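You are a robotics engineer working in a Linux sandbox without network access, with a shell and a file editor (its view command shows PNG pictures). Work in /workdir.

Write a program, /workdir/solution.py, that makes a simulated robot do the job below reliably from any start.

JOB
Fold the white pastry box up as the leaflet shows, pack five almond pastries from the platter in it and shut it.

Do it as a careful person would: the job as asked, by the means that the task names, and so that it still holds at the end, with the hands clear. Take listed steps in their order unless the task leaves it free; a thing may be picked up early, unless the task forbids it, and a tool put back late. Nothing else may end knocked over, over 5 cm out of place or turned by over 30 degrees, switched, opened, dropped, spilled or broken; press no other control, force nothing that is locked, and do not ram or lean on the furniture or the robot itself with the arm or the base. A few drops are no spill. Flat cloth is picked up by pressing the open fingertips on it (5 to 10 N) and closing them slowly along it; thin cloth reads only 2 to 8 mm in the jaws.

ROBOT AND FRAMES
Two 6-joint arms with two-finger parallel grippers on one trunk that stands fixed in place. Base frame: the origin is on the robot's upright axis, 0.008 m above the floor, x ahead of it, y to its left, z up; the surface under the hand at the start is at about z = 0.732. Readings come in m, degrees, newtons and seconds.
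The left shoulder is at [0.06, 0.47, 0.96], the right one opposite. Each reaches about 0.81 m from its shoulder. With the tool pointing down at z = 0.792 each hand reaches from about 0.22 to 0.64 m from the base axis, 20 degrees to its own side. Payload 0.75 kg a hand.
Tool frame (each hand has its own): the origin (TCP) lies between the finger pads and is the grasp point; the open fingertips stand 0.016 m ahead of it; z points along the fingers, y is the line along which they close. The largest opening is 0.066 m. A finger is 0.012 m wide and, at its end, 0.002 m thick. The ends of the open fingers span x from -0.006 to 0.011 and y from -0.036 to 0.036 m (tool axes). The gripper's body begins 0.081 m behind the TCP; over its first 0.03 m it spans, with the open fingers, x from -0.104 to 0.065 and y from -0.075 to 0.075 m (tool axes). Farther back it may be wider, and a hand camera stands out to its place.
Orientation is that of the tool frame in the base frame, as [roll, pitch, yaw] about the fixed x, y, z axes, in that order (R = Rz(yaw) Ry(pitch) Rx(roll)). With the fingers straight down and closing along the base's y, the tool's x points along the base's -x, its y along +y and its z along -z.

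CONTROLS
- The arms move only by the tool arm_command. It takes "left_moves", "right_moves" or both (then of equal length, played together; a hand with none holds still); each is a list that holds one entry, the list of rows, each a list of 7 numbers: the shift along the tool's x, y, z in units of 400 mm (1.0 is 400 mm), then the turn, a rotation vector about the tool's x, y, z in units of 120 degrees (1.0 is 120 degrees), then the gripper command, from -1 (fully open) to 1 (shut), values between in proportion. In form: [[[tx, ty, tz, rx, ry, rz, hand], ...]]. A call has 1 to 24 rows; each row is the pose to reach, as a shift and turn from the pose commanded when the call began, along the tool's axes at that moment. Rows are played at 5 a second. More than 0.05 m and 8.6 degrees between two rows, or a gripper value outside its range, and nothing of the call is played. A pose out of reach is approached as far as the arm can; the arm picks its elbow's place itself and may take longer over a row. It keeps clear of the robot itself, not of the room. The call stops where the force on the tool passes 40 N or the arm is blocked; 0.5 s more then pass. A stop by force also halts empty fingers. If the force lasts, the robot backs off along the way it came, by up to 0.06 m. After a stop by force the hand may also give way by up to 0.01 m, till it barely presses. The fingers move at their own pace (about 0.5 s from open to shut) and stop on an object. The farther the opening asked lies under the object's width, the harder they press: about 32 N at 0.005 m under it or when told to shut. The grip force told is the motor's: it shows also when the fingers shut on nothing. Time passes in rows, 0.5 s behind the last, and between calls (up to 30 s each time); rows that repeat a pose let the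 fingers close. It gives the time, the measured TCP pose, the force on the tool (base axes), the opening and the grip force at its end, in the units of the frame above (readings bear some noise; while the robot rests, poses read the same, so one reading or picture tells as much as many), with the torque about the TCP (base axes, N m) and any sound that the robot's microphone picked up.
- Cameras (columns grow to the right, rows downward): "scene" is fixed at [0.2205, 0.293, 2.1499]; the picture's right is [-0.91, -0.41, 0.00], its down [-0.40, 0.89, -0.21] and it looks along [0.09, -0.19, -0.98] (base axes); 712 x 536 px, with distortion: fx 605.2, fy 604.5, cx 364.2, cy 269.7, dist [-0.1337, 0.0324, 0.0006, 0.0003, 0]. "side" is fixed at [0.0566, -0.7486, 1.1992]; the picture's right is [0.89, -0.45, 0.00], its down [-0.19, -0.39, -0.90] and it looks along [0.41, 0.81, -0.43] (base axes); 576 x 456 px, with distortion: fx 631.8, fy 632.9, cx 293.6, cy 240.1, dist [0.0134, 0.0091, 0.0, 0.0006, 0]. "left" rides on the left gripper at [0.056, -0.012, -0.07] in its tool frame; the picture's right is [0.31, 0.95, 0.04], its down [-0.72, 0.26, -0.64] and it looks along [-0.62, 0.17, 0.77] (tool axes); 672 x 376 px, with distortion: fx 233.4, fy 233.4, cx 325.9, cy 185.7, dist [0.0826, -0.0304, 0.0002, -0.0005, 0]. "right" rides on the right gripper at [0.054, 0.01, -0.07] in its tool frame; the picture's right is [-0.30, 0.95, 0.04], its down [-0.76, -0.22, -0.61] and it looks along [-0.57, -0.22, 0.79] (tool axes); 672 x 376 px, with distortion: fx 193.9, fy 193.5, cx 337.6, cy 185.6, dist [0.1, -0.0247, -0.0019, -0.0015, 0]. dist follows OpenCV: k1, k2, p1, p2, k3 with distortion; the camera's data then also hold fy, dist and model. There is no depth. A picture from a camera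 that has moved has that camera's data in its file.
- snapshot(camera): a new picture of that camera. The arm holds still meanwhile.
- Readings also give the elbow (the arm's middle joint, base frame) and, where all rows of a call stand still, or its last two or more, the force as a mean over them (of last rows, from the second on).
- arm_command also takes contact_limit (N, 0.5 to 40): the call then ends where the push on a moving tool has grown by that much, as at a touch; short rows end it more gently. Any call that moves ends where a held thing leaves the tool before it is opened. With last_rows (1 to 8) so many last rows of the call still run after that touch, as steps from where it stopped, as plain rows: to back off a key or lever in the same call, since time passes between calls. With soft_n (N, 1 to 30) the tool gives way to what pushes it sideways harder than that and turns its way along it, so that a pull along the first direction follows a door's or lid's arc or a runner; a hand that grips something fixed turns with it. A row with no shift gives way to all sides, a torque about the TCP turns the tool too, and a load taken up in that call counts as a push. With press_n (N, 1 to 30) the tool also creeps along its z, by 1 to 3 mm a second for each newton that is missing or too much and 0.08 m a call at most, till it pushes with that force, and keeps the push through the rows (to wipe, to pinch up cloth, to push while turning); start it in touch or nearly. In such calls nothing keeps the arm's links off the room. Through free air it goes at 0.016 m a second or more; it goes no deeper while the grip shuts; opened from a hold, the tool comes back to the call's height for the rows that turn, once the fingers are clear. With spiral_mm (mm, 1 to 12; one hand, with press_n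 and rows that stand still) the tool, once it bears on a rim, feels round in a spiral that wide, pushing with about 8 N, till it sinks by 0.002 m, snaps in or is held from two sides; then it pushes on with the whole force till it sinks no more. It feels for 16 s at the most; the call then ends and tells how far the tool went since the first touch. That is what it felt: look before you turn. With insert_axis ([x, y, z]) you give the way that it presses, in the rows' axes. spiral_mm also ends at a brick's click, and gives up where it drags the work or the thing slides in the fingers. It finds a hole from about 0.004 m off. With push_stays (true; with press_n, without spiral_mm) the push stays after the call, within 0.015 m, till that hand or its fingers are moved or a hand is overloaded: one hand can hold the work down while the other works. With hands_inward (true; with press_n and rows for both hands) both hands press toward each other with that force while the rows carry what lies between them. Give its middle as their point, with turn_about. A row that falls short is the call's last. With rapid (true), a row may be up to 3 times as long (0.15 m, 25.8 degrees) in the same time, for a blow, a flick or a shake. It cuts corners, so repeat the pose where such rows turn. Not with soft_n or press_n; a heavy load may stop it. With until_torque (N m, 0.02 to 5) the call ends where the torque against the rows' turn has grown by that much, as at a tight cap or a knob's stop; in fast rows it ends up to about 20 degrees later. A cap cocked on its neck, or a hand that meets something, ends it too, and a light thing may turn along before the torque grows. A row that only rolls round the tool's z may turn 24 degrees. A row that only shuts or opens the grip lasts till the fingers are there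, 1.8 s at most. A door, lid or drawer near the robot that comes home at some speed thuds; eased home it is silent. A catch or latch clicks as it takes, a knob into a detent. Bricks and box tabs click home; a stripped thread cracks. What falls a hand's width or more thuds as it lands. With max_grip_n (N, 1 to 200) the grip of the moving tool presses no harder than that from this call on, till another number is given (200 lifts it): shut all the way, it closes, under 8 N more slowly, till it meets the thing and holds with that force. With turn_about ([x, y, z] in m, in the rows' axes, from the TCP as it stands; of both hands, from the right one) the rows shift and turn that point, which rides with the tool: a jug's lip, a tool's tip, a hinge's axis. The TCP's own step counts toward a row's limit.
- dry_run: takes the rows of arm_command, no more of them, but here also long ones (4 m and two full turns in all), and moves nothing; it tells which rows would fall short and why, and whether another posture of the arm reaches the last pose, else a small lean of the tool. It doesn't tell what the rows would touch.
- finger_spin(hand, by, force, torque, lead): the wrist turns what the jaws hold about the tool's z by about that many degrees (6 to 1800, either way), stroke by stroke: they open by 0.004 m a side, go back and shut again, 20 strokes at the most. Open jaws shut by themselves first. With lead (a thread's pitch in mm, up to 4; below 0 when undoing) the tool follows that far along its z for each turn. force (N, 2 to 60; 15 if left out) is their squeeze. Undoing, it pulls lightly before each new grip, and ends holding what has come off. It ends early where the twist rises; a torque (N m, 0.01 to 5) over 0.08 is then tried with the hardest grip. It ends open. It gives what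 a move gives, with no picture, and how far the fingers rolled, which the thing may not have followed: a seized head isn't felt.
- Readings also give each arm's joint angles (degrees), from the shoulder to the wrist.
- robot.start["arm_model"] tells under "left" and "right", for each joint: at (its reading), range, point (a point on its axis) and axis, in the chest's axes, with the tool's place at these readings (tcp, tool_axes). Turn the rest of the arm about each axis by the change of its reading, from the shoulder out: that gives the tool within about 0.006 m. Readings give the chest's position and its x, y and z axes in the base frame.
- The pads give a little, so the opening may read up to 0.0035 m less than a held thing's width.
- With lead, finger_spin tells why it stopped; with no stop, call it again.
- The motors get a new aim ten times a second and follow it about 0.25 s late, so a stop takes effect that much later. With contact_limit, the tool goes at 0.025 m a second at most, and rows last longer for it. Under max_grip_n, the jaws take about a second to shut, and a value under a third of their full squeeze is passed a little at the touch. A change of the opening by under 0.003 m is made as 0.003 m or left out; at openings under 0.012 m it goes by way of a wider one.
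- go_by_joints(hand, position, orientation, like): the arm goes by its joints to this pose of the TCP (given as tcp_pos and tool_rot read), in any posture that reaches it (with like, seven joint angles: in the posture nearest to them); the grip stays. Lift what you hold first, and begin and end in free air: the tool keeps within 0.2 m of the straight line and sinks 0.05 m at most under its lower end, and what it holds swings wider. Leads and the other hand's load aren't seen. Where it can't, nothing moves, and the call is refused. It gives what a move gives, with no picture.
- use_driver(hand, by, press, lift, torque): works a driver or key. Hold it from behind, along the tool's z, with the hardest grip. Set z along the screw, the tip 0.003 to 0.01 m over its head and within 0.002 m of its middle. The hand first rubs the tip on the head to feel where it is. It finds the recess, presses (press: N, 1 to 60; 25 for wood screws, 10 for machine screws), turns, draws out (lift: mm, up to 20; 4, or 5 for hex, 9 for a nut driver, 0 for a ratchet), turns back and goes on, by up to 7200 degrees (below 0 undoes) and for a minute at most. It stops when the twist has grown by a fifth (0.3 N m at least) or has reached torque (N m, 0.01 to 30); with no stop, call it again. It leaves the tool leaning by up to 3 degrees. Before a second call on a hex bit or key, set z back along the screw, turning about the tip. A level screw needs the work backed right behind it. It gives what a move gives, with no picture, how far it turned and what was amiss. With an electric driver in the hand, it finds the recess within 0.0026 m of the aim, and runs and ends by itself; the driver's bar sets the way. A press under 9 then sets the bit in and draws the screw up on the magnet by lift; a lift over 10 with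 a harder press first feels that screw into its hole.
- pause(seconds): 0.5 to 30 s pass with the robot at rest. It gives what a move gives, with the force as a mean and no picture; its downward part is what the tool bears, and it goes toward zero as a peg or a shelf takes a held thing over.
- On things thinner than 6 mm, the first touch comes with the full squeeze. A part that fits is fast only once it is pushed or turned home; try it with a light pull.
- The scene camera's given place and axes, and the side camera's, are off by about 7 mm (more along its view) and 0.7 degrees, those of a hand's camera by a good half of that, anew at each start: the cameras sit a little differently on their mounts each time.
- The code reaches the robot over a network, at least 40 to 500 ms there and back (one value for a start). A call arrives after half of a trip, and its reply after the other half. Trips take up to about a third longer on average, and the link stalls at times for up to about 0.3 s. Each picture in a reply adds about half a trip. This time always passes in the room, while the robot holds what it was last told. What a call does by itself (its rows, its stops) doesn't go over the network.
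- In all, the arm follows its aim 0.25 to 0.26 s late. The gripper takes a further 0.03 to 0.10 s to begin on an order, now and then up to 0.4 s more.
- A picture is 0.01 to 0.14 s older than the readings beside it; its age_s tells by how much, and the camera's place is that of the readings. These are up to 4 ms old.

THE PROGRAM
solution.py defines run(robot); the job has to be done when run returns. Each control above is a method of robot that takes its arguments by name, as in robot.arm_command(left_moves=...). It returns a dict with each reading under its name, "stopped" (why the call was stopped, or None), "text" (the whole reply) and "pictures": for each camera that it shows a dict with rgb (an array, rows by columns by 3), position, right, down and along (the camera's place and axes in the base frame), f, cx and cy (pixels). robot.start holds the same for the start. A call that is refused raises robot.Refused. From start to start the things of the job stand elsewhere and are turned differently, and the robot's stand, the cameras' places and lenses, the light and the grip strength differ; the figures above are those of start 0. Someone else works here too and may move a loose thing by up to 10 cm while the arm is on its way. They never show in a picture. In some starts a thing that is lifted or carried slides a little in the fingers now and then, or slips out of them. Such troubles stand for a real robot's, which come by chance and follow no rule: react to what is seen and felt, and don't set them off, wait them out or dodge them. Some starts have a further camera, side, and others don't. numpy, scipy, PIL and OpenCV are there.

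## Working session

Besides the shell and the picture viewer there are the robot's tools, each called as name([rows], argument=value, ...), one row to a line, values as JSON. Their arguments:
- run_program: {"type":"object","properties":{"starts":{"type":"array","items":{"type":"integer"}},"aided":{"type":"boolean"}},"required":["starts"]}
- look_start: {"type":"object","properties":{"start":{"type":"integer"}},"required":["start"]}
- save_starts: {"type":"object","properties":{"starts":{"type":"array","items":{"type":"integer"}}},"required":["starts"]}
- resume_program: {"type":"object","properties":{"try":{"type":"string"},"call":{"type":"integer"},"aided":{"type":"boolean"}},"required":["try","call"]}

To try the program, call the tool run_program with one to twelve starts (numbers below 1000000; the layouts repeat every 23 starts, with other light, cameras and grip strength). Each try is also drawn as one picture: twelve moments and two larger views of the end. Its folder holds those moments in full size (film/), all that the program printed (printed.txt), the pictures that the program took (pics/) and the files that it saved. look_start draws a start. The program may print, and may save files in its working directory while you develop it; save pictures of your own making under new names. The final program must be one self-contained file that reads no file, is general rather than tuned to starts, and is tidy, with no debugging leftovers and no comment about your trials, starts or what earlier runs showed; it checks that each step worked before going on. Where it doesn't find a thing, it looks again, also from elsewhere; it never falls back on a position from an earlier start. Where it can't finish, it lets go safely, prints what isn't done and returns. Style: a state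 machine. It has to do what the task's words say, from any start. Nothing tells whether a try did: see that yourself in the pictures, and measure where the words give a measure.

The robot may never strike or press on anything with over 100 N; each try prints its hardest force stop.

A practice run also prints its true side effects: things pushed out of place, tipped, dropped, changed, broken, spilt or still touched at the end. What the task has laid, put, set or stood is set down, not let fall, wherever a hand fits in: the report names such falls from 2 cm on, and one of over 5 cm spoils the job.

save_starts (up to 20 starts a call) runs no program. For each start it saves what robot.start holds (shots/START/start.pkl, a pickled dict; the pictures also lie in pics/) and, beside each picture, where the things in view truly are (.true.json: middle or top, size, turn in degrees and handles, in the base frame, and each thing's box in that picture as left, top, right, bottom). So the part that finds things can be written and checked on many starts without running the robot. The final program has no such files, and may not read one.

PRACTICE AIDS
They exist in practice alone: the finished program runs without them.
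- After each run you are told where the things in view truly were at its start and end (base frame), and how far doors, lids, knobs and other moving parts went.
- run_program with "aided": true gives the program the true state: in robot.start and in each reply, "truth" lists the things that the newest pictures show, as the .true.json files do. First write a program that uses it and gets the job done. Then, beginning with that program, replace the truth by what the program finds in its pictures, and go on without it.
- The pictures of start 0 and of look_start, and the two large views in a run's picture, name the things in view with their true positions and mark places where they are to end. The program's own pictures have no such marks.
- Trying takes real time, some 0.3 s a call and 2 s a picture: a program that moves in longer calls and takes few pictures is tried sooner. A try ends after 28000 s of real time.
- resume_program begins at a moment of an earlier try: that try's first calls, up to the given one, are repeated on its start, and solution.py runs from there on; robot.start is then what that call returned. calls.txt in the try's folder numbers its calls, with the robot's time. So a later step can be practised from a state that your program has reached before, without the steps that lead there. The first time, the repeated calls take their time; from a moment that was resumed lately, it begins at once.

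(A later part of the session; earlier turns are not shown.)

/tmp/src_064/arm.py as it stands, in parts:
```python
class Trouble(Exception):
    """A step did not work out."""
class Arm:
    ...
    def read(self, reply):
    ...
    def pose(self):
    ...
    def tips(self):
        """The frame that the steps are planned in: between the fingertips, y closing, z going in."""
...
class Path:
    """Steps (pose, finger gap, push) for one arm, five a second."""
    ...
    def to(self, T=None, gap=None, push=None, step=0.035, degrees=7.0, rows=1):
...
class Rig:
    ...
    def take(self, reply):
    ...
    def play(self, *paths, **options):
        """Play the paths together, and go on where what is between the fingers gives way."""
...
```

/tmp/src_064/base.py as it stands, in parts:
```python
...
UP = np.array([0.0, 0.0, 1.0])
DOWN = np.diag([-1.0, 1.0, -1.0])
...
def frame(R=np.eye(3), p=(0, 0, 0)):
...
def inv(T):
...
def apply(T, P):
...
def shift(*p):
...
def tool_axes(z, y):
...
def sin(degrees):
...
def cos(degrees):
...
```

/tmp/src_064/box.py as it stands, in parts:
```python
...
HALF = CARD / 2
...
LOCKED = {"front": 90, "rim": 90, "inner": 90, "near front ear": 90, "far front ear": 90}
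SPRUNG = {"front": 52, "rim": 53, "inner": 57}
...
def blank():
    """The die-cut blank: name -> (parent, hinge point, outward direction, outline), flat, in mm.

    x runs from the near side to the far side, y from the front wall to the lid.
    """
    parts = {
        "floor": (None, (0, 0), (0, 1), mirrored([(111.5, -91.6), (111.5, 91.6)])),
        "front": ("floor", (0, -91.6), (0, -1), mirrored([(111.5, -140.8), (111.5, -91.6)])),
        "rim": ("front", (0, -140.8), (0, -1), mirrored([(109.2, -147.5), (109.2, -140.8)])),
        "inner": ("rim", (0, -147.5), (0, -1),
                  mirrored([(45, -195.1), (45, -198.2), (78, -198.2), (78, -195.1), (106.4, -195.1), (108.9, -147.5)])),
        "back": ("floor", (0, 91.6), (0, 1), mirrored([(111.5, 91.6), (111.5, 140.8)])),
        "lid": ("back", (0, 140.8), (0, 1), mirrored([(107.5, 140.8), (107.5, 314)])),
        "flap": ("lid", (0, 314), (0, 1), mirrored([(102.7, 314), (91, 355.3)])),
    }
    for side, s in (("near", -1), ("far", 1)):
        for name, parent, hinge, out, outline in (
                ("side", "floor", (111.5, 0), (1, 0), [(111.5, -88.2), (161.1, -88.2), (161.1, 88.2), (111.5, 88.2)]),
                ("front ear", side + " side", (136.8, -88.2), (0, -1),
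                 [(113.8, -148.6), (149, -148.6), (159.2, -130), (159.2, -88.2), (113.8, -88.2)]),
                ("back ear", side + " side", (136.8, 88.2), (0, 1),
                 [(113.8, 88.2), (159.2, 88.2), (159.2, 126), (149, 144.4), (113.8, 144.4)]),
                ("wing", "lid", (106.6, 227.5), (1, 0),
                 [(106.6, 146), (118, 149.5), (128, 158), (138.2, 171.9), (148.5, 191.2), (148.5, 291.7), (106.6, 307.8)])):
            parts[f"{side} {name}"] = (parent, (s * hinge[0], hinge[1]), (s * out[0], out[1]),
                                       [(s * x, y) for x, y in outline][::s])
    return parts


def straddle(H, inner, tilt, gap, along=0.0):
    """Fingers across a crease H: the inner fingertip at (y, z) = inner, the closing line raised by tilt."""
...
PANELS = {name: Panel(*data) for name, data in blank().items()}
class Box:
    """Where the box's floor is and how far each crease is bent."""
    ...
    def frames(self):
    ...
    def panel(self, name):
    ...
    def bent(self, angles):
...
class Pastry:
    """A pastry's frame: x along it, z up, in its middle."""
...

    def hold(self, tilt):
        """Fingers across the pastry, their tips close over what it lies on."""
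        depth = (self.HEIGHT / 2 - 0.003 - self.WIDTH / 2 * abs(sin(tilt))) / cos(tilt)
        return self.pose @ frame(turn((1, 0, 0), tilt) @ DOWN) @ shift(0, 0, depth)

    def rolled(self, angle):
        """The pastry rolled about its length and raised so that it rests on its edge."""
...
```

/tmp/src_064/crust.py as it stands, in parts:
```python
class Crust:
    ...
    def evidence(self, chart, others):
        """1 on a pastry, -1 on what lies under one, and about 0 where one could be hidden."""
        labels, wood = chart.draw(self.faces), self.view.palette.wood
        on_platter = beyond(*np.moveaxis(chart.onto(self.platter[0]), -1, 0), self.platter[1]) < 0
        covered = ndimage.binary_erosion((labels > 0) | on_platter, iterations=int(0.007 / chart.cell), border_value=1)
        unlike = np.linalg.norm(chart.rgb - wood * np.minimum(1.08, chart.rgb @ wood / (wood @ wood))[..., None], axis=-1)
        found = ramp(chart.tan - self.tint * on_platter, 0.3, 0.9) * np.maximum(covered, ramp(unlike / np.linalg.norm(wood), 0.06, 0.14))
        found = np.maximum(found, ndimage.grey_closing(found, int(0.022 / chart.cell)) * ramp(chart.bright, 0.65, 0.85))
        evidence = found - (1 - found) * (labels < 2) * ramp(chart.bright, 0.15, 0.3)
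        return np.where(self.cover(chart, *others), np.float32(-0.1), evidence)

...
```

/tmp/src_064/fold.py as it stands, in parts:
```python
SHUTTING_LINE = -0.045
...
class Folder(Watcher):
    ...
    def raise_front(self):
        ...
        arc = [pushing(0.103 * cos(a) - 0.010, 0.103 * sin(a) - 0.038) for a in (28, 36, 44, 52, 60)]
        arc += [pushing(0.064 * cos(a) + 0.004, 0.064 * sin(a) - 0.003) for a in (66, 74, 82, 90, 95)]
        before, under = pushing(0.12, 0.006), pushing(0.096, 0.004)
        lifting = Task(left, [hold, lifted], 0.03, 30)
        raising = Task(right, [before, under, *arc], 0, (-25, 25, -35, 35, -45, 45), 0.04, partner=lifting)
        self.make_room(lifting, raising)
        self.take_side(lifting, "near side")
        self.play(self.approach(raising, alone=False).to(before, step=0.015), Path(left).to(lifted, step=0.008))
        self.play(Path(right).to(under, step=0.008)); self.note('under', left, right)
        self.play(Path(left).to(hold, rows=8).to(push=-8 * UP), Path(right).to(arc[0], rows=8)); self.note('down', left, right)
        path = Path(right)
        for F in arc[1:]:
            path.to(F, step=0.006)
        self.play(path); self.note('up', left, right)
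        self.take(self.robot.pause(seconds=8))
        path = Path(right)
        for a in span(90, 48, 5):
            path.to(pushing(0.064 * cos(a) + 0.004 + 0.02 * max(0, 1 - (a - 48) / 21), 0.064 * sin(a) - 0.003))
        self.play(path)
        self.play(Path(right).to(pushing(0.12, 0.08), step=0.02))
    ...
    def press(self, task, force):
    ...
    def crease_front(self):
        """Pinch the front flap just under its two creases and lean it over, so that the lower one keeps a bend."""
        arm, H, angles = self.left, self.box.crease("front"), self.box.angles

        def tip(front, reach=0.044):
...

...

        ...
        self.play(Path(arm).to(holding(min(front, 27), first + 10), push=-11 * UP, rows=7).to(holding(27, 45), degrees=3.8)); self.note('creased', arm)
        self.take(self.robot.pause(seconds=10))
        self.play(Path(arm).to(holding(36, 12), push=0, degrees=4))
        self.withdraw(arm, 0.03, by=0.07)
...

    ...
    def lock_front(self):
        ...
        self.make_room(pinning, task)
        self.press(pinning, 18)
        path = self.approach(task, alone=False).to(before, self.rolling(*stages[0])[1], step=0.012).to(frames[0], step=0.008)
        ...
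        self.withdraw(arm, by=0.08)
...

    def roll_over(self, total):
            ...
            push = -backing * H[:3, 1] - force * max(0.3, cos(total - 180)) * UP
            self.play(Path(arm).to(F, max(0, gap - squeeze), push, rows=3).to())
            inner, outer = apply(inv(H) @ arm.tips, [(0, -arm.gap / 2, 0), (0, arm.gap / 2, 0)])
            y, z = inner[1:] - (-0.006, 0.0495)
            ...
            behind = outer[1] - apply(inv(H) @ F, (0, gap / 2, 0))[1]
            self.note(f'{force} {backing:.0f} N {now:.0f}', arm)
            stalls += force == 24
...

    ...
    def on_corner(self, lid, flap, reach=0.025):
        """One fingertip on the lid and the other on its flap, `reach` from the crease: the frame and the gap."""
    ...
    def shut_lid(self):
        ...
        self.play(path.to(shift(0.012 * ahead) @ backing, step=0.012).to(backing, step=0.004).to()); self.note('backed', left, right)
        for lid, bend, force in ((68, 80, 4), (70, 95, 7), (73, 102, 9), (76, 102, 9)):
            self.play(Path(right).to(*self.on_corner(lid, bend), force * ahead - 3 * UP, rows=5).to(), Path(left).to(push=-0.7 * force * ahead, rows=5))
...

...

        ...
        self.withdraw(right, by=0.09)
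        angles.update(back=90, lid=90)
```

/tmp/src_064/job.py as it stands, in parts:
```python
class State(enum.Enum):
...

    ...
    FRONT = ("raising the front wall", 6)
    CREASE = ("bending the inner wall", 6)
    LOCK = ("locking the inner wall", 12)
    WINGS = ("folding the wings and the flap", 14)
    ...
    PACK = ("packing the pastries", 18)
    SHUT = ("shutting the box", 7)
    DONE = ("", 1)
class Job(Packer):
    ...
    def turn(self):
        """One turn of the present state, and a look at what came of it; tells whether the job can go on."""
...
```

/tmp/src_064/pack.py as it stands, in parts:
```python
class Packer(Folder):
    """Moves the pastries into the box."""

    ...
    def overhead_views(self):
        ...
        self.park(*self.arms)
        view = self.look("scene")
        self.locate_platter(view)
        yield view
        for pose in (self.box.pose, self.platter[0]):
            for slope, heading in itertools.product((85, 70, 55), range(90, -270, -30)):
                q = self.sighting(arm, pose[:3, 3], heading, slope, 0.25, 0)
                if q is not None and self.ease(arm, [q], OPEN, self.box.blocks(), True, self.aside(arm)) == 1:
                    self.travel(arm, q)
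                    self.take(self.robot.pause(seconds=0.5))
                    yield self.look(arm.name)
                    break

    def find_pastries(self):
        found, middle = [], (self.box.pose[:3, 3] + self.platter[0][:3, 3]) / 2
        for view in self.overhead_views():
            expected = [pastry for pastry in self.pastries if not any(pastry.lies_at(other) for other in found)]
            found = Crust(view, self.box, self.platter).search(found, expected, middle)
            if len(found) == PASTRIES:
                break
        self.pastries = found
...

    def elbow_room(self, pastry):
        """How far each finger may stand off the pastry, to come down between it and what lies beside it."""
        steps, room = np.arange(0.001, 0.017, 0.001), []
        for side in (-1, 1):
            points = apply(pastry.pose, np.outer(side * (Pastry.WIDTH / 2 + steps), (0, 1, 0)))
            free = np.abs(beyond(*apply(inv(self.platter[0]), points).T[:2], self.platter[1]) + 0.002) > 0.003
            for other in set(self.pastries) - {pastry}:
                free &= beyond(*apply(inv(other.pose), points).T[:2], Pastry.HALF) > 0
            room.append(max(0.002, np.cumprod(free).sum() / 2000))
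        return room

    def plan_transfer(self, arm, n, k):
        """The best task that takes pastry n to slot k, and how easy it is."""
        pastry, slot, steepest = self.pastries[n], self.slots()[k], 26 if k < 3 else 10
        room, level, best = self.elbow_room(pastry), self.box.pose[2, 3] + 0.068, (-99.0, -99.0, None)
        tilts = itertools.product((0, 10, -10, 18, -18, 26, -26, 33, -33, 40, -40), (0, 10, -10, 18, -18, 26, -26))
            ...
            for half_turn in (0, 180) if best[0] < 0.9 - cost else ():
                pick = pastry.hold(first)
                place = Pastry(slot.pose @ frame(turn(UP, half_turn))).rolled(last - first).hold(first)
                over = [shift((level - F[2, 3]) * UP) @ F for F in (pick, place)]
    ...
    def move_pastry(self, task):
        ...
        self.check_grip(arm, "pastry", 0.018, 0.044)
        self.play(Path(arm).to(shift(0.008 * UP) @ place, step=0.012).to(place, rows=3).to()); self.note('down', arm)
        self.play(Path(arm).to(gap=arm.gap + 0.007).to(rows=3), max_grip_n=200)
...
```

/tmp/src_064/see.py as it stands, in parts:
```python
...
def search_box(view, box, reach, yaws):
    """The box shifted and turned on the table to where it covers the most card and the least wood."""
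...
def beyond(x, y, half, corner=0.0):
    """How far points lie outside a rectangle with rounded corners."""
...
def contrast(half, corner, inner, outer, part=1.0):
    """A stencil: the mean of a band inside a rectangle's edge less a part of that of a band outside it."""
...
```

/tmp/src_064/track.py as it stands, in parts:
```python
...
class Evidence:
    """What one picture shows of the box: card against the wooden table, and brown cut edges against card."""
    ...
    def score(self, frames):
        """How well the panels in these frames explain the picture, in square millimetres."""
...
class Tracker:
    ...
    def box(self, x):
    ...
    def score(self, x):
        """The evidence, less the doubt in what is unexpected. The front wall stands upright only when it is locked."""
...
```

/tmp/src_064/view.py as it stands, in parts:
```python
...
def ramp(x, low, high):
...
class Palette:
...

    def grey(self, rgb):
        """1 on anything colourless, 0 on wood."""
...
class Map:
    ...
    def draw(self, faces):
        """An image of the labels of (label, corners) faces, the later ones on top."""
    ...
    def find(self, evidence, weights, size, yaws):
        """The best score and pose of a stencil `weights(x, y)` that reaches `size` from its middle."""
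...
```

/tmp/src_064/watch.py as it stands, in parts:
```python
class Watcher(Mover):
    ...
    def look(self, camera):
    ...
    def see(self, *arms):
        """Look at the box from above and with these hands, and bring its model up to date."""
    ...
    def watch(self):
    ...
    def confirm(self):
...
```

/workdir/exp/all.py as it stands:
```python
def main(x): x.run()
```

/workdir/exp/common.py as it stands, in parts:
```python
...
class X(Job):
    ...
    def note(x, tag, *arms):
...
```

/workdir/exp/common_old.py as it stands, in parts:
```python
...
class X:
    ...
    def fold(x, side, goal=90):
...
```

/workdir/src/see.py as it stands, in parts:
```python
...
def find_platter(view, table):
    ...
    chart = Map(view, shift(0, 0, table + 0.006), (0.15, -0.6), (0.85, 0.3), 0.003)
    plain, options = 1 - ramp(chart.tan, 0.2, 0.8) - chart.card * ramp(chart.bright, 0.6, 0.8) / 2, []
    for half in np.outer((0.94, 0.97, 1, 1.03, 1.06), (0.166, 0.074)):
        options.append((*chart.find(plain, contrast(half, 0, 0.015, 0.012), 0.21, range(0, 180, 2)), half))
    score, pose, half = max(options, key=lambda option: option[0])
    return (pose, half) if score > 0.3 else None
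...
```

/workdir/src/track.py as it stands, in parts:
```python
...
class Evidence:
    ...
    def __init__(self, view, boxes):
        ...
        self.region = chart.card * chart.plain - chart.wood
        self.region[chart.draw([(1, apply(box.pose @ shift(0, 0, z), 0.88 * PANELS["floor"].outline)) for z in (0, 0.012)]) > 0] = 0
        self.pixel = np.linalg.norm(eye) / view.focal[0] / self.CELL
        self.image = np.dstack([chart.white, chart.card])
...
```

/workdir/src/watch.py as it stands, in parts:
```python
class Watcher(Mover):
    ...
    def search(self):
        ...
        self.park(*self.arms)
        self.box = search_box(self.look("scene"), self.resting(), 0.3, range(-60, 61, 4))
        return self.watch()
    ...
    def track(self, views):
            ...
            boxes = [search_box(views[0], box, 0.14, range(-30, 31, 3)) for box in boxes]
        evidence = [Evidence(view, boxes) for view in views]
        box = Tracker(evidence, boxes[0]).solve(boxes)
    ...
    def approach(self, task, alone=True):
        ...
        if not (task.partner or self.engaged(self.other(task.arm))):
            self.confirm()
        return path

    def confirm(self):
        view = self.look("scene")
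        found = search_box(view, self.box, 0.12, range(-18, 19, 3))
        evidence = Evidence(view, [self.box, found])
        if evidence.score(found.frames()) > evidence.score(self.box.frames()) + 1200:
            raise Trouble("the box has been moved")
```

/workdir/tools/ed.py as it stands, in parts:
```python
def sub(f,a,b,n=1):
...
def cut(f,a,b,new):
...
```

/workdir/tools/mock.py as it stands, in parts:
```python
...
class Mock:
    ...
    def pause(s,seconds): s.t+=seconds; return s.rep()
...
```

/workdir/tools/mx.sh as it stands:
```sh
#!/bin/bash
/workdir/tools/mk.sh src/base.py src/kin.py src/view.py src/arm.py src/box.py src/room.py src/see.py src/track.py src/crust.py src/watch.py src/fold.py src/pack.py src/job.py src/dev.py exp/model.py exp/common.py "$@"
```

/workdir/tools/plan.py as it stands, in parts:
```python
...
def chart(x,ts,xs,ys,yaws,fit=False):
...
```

```bash
cd /workdir; python3 - <<'E'
exec(open('tools/ed.py').read())
# platter
sub('src/view.py','''    def grey(self, rgb):''','''    def foreign(self, rgb):
        """How far a colour lies from that of wood in light or shade."""
        shade = np.minimum(1.08, rgb @ self.wood / (self.wood @ self.wood))
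        return np.linalg.norm(rgb - self.wood * shade[..., None], axis=-1) / np.linalg.norm(self.wood)

    def grey(self, rgb):''')
cut('src/see.py','    plain, options = 1 - ramp(chart.tan','    score, pose, half = max','''    foreign, options = np.maximum(1 - ramp(chart.tan, 0.2, 0.8), ramp(view.palette.foreign(chart.rgb), 0.1, 0.25)), []
    foreign -= ndimage.grey_opening(chart.card * ramp(chart.bright, 0.6, 0.8), 5) / 2
    for half in np.outer((0.94, 0.97, 1, 1.03, 1.06), (0.165, 0.073)):
        options.append((*chart.find(foreign, contrast(half, 0, 0.015, 0.012), 0.21, range(0, 180, 2)), half))
''')
sub('src/crust.py','labels, wood = chart.draw(self.faces), self.view.palette.wood','labels, foreign = chart.draw(self.faces), ramp(self.view.palette.foreign(chart.rgb), 0.06, 0.14)')
cut('src/crust.py','        unlike = np.linalg','        found = np.maximum(found','''        found = ramp(chart.tan - self.tint * on_platter, 0.3, 0.9) * np.maximum(covered, foreign)
''')
cut('src/box.py','    def hold(self, tilt):','        return self.pose @ frame(turn((1, 0, 0), tilt) @ DOWN)','''    def hold(self, tilt, higher=0.0):
        """Fingers across the pastry, their tips close over what it lies on, or `higher` up toward its middle."""
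        low = self.HEIGHT / 2 - 0.003 - self.WIDTH / 2 * abs(sin(tilt))
        depth = (low - np.clip(low, 0, higher)) / cos(tilt)
''')
cut('src/pack.py','    def elbow_room','    def plan_transfer','''    def elbow_room(self, pastry):
        """How far each finger may stand off the pastry to come down beside it, and whether the platter's rim is close."""
        steps, room, by_rim = np.arange(0.001, 0.017, 0.001), [], []
        for side in (-1, 1):
            points = apply(pastry.pose, np.outer(side * (Pastry.WIDTH / 2 + steps), (0, 1, 0)))
            free = np.abs(beyond(*apply(inv(self.platter[0]), points).T[:2], self.platter[1]) + 0.003) > 0.01
            by_rim.append(not free[:6].all())
            free[:6] = True
            for other in set(self.pastries) - {pastry}:
                free &= beyond(*apply(inv(other.pose), points).T[:2], Pastry.HALF) > 0
            room.append(max(0.002, np.cumprod(free).sum() / 2000))
        return room, any(by_rim)

''')
sub('src/pack.py','room, level, best = self.elbow_room(pastry)','(room, by_rim), level, best = self.elbow_room(pastry)')
sub('src/pack.py','pick = pastry.hold(first)','pick = pastry.hold(first, 0.006 * by_rim)')
sub('src/pack.py','.rolled(last - first).hold(first)','.rolled(last - first).pose @ inv(pastry.pose) @ pick')
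sub('src/pack.py','self.box.pose[2, 3] + 0.068,','self.box.pose[2, 3] + 0.07,')
cut('src/pack.py',"        self.play(Path(arm).to(shift(0.008 * UP) @ place, step=0.012)",None,'''        try:
            self.confirm()
        except Trouble:
            self.set_down(arm, high, pick)
            raise
        self.set_down(arm, over, place)

    def set_down(self, arm, over, place):
        self.play(Path(arm).to(over, step=0.03).to(shift(0.008 * UP) @ place, step=0.012).to(place, rows=3).to()); self.note('down', arm)
        self.play(Path(arm).to(gap=arm.gap + 0.007).to(rows=3), max_grip_n=200)
        self.play(Path(arm).to(shift(0.02 * UP) @ place, step=0.007).to(over, step=0.02))
''')
# tracker
sub('src/track.py','''        self.region[chart.draw([(1, apply(box.pose @ shift(0, 0, z), 0.88 * PANELS["floor"].outline)) for z in (0, 0.012)]) > 0] = 0
''','''        contents = [(1, apply(box.pose @ shift(0, 0, z), 0.88 * PANELS["floor"].outline)) for box in boxes for z in (0, 0.012)]
        self.region[(chart.draw(contents) > 0) & (self.region < 0)] = 0
''')
cut('src/watch.py','        self.box = search_box(self.look("scene"), self.resting(), 0.3','        evidence = [Evidence(view, boxes)','''        view = self.look("scene")
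        boxes = [search_box(view, box, 0.3, range(-60, 61, 4)) for box in self.guesses()]
        evidence = Evidence(view, boxes)
        self.box = max(boxes, key=lambda box: evidence.score(box.frames()))
        return self.watch()

    def guesses(self):
        """The box as it is expected, as it was last seen, and with its front locked or sprung open."""
        resting = frame(tool_axes(UP, self.box.pose[:3, 1]), (*self.box.pose[:2, 3], self.table + HALF))
        boxes = [self.box if self.box.tipped and self.right.gap < 0.015 else Box(resting, self.box.angles)]
        for angles in [self.seen.angles] + ([SPRUNG, LOCKED] if self.seen.angles["rim"] > 20 else []):
            if all(max(abs(box.angles[name] - angles[name]) for name in angles) > 20 for box in boxes):
                boxes.append(boxes[0].bent(angles))
        return boxes

    def track(self, views):
        """Fit the box to the views, of which the first is from above."""
        boxes = [box if box.tipped else search_box(views[0], box, 0.14, range(-30, 31, 3)) for box in self.guesses()]
''')
# shut
cut('src/fold.py','        for lid, bend, force in ((68, 80, 4)','        self.take(self.robot.pause(seconds=10))\n        self.play(Path(left).to(shift(0.03 * ahead)','''        if any(self.tuck_flap() for _ in range(3)):
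            self.play(Path(right).to(self.on_lid(90), rows=5).to()); self.note('down', left, right)
''')
sub('src/fold.py','''        self.take(self.robot.pause(seconds=10))
        self.play(Path(left).to(shift(0.03 * ahead)''','''            self.take(self.robot.pause(seconds=10))
        self.play(Path(left).to(shift(0.03 * ahead)''')
sub('src/fold.py','''        angles.update(back=90, lid=90)
''','''        self.take(self.robot.pause(seconds=5))
        angles.update(back=90, lid=90, flap=88)

    def on_lid(self, lid):
        """One fingertip on the lid near its flap, the other in the air before the box."""
        point = apply(inv(self.box.pose) @ self.box.bent({"back": 90, "lid": lid}).panel("lid"), (0, 0.155, -HALF))
        return straddle(self.box.pose, point[1:], 14, -0.05, SHUTTING_LINE)

    def tuck_flap(self):
        """Bend the flap in while the lid sinks, and let it go behind the front wall; tells whether the lid then sinks on."""
        left, right, ahead = self.left, self.right, self.box.pose[:3, 1]
        for lid, bend, force in ((66, 62, 0), (68, 80, 4), (70, 95, 7), (73, 102, 9), (76, 102, 9), (79, 100, 8)):
            self.play(Path(right).to(*self.on_corner(lid, bend), force * ahead - 3 * UP, rows=5).to(),
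                      Path(left).to(push=-0.7 * force * ahead, rows=5))
            self.note(f'tuck {lid} {bend}', right)
        self.play(Path(right).to(self.on_lid(82), 0.05, -3 * UP, rows=6), Path(left).to(push=0, rows=5)); self.note('off', right)
        self.play(Path(right).to(self.on_lid(86), rows=3).to()); self.note('down', right)
        return right.tips[2, 3] < right.aim[2, 3] + 0.01
''')
# lock
sub('src/fold.py','self.press(pinning, 18)','self.press(pinning, 14)')
sub('src/fold.py','''            self.play(Path(arm).to(F, max(0, gap - squeeze), push, rows=3).to())
''','''            relief = 0.7 if np.linalg.norm(self.left.force) > 27 else 1
            self.play(Path(arm).to(F, max(0, gap - squeeze), push, rows=3).to(), Path(self.left).to(push=relief * self.left.aim_push))
''')
sub('src/fold.py',"self.note(f'{force} {backing:.0f} N {now:.0f}', arm)","self.note(f'{force} {backing:.0f} N {now:.0f}', arm, self.left)")
sub('src/fold.py',"self.note('under', left, right)\n","""self.note('under', left, right)
        if np.linalg.norm((right.tips - under)[:2, 3]) > 0.008:
            raise Trouble("the fingers did not get under the front flap")
""")
for n,a,b in (('up',30,45),('in',16,24),('front wall',6,10),('bending the inner wall',6,10),('locking the inner wall',12,24),('flap',14,20),('lid',10,16),('pastries',18,24),('shutting the box',7,14)):
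    sub('src/job.py',f'{n}", {a})',f'{n}", {b})')
E
grep -h ' under ' runs/06[124]_start*/out.txt | sed 's/.* r-/r-/;s/.* r\([0-9]\)/r\1/' | cut -c1-50; sed -n 1,149p src/fold.py | grep -v '^$' | head -0
```

```text
r-69,-189,3 e1,-1,-1 F-6,-11,4 g0/20 B412,254,758 
r-71,-189,2 e-1,-2,-2 F-6,-10,4 g0/17 B400,258,765
r-69,-192,0 e1,-5,-4 F-9,-14,4 g0/20 B453,205,748 
r-70,-191,1 e0,-3,-3 F-7,-14,5 g0/26 B408,234,755 
r-69,-192,2 e1,-5,-2 F-13,-15,4 g0/25 B398,176,764
r-70,-189,3 e0,-2,-1 F-4,-8,5 g0/17 B421,266,764 -
r-69,-189,2 e1,-1,-2 F-6,-13,4 g0/21 B411,261,771 
r-71,-189,2 e-1,-1,-2 F-6,-7,5 g0/26 B386,155,758 
r-70,-189,2 e0,-1,-2 F-6,-9,5 g0/18 B398,223,765 -
r-72,-189,3 e-2,-1,-1 F-7,-11,3 g0/25 B417,240,775
r-70,-189,1 e0,-1,-3 F-4,-8,6 g0/17 B429,275,763 -
r-66,-196,-1 e4,-9,-5 F-6,-18,4 g0/24 B369,185,752
r-70,-190,3 e0,-2,-1 F-6,-13,4 g0/24 B370,189,773 
```

```bash
cd /workdir; cat tools/mockall.sh; tools/mx.sh exp/all.py; timeout 560 tools/mockall.sh 2 9 2>&1 | cut -c1-400
```

```text
#!/bin/bash
cd /workdir; echo ${@:-0 1 2 3 4 5 6 7 8 9 10 11} | tr ' ' '\n' | OMP_NUM_THREADS=1 xargs -P2 -I{} sh -c 'python3 tools/mock.py {} > /tmp/mock{}.txt 2>&1'
for i in ${@:-0 1 2 3 4 5 6 7 8 9 10 11}; do echo "$i: $(cut -c9-12 /tmp/mock$i.txt) d$(grep -c drag /tmp/mock$i/out.txt) $(grep slot /tmp/mock$i/out.txt | awk '{printf "%s%s",$3,substr($4,1,1)}' | sed s/0r1r2r3r4r//) $(grep -v present /tmp/mock$i/out.txt | grep -B1 -E '^(While|Not|[A-Za-z]*Error)' | grep -v '^--' | sed -E 's/^ *[0-9]+ (t[0-9]+ >> )?//; s/While [a-z ]*:/!/; s/Not done.*/NOT DONE/; s/ [0-9]+,.*//' | sort | uniq -c | sed -E 's/^ +//' | tr '\n' ';' | cut -c1-300)"; done
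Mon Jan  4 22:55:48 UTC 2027
2: 430  d7  
9: 444  d9  
```

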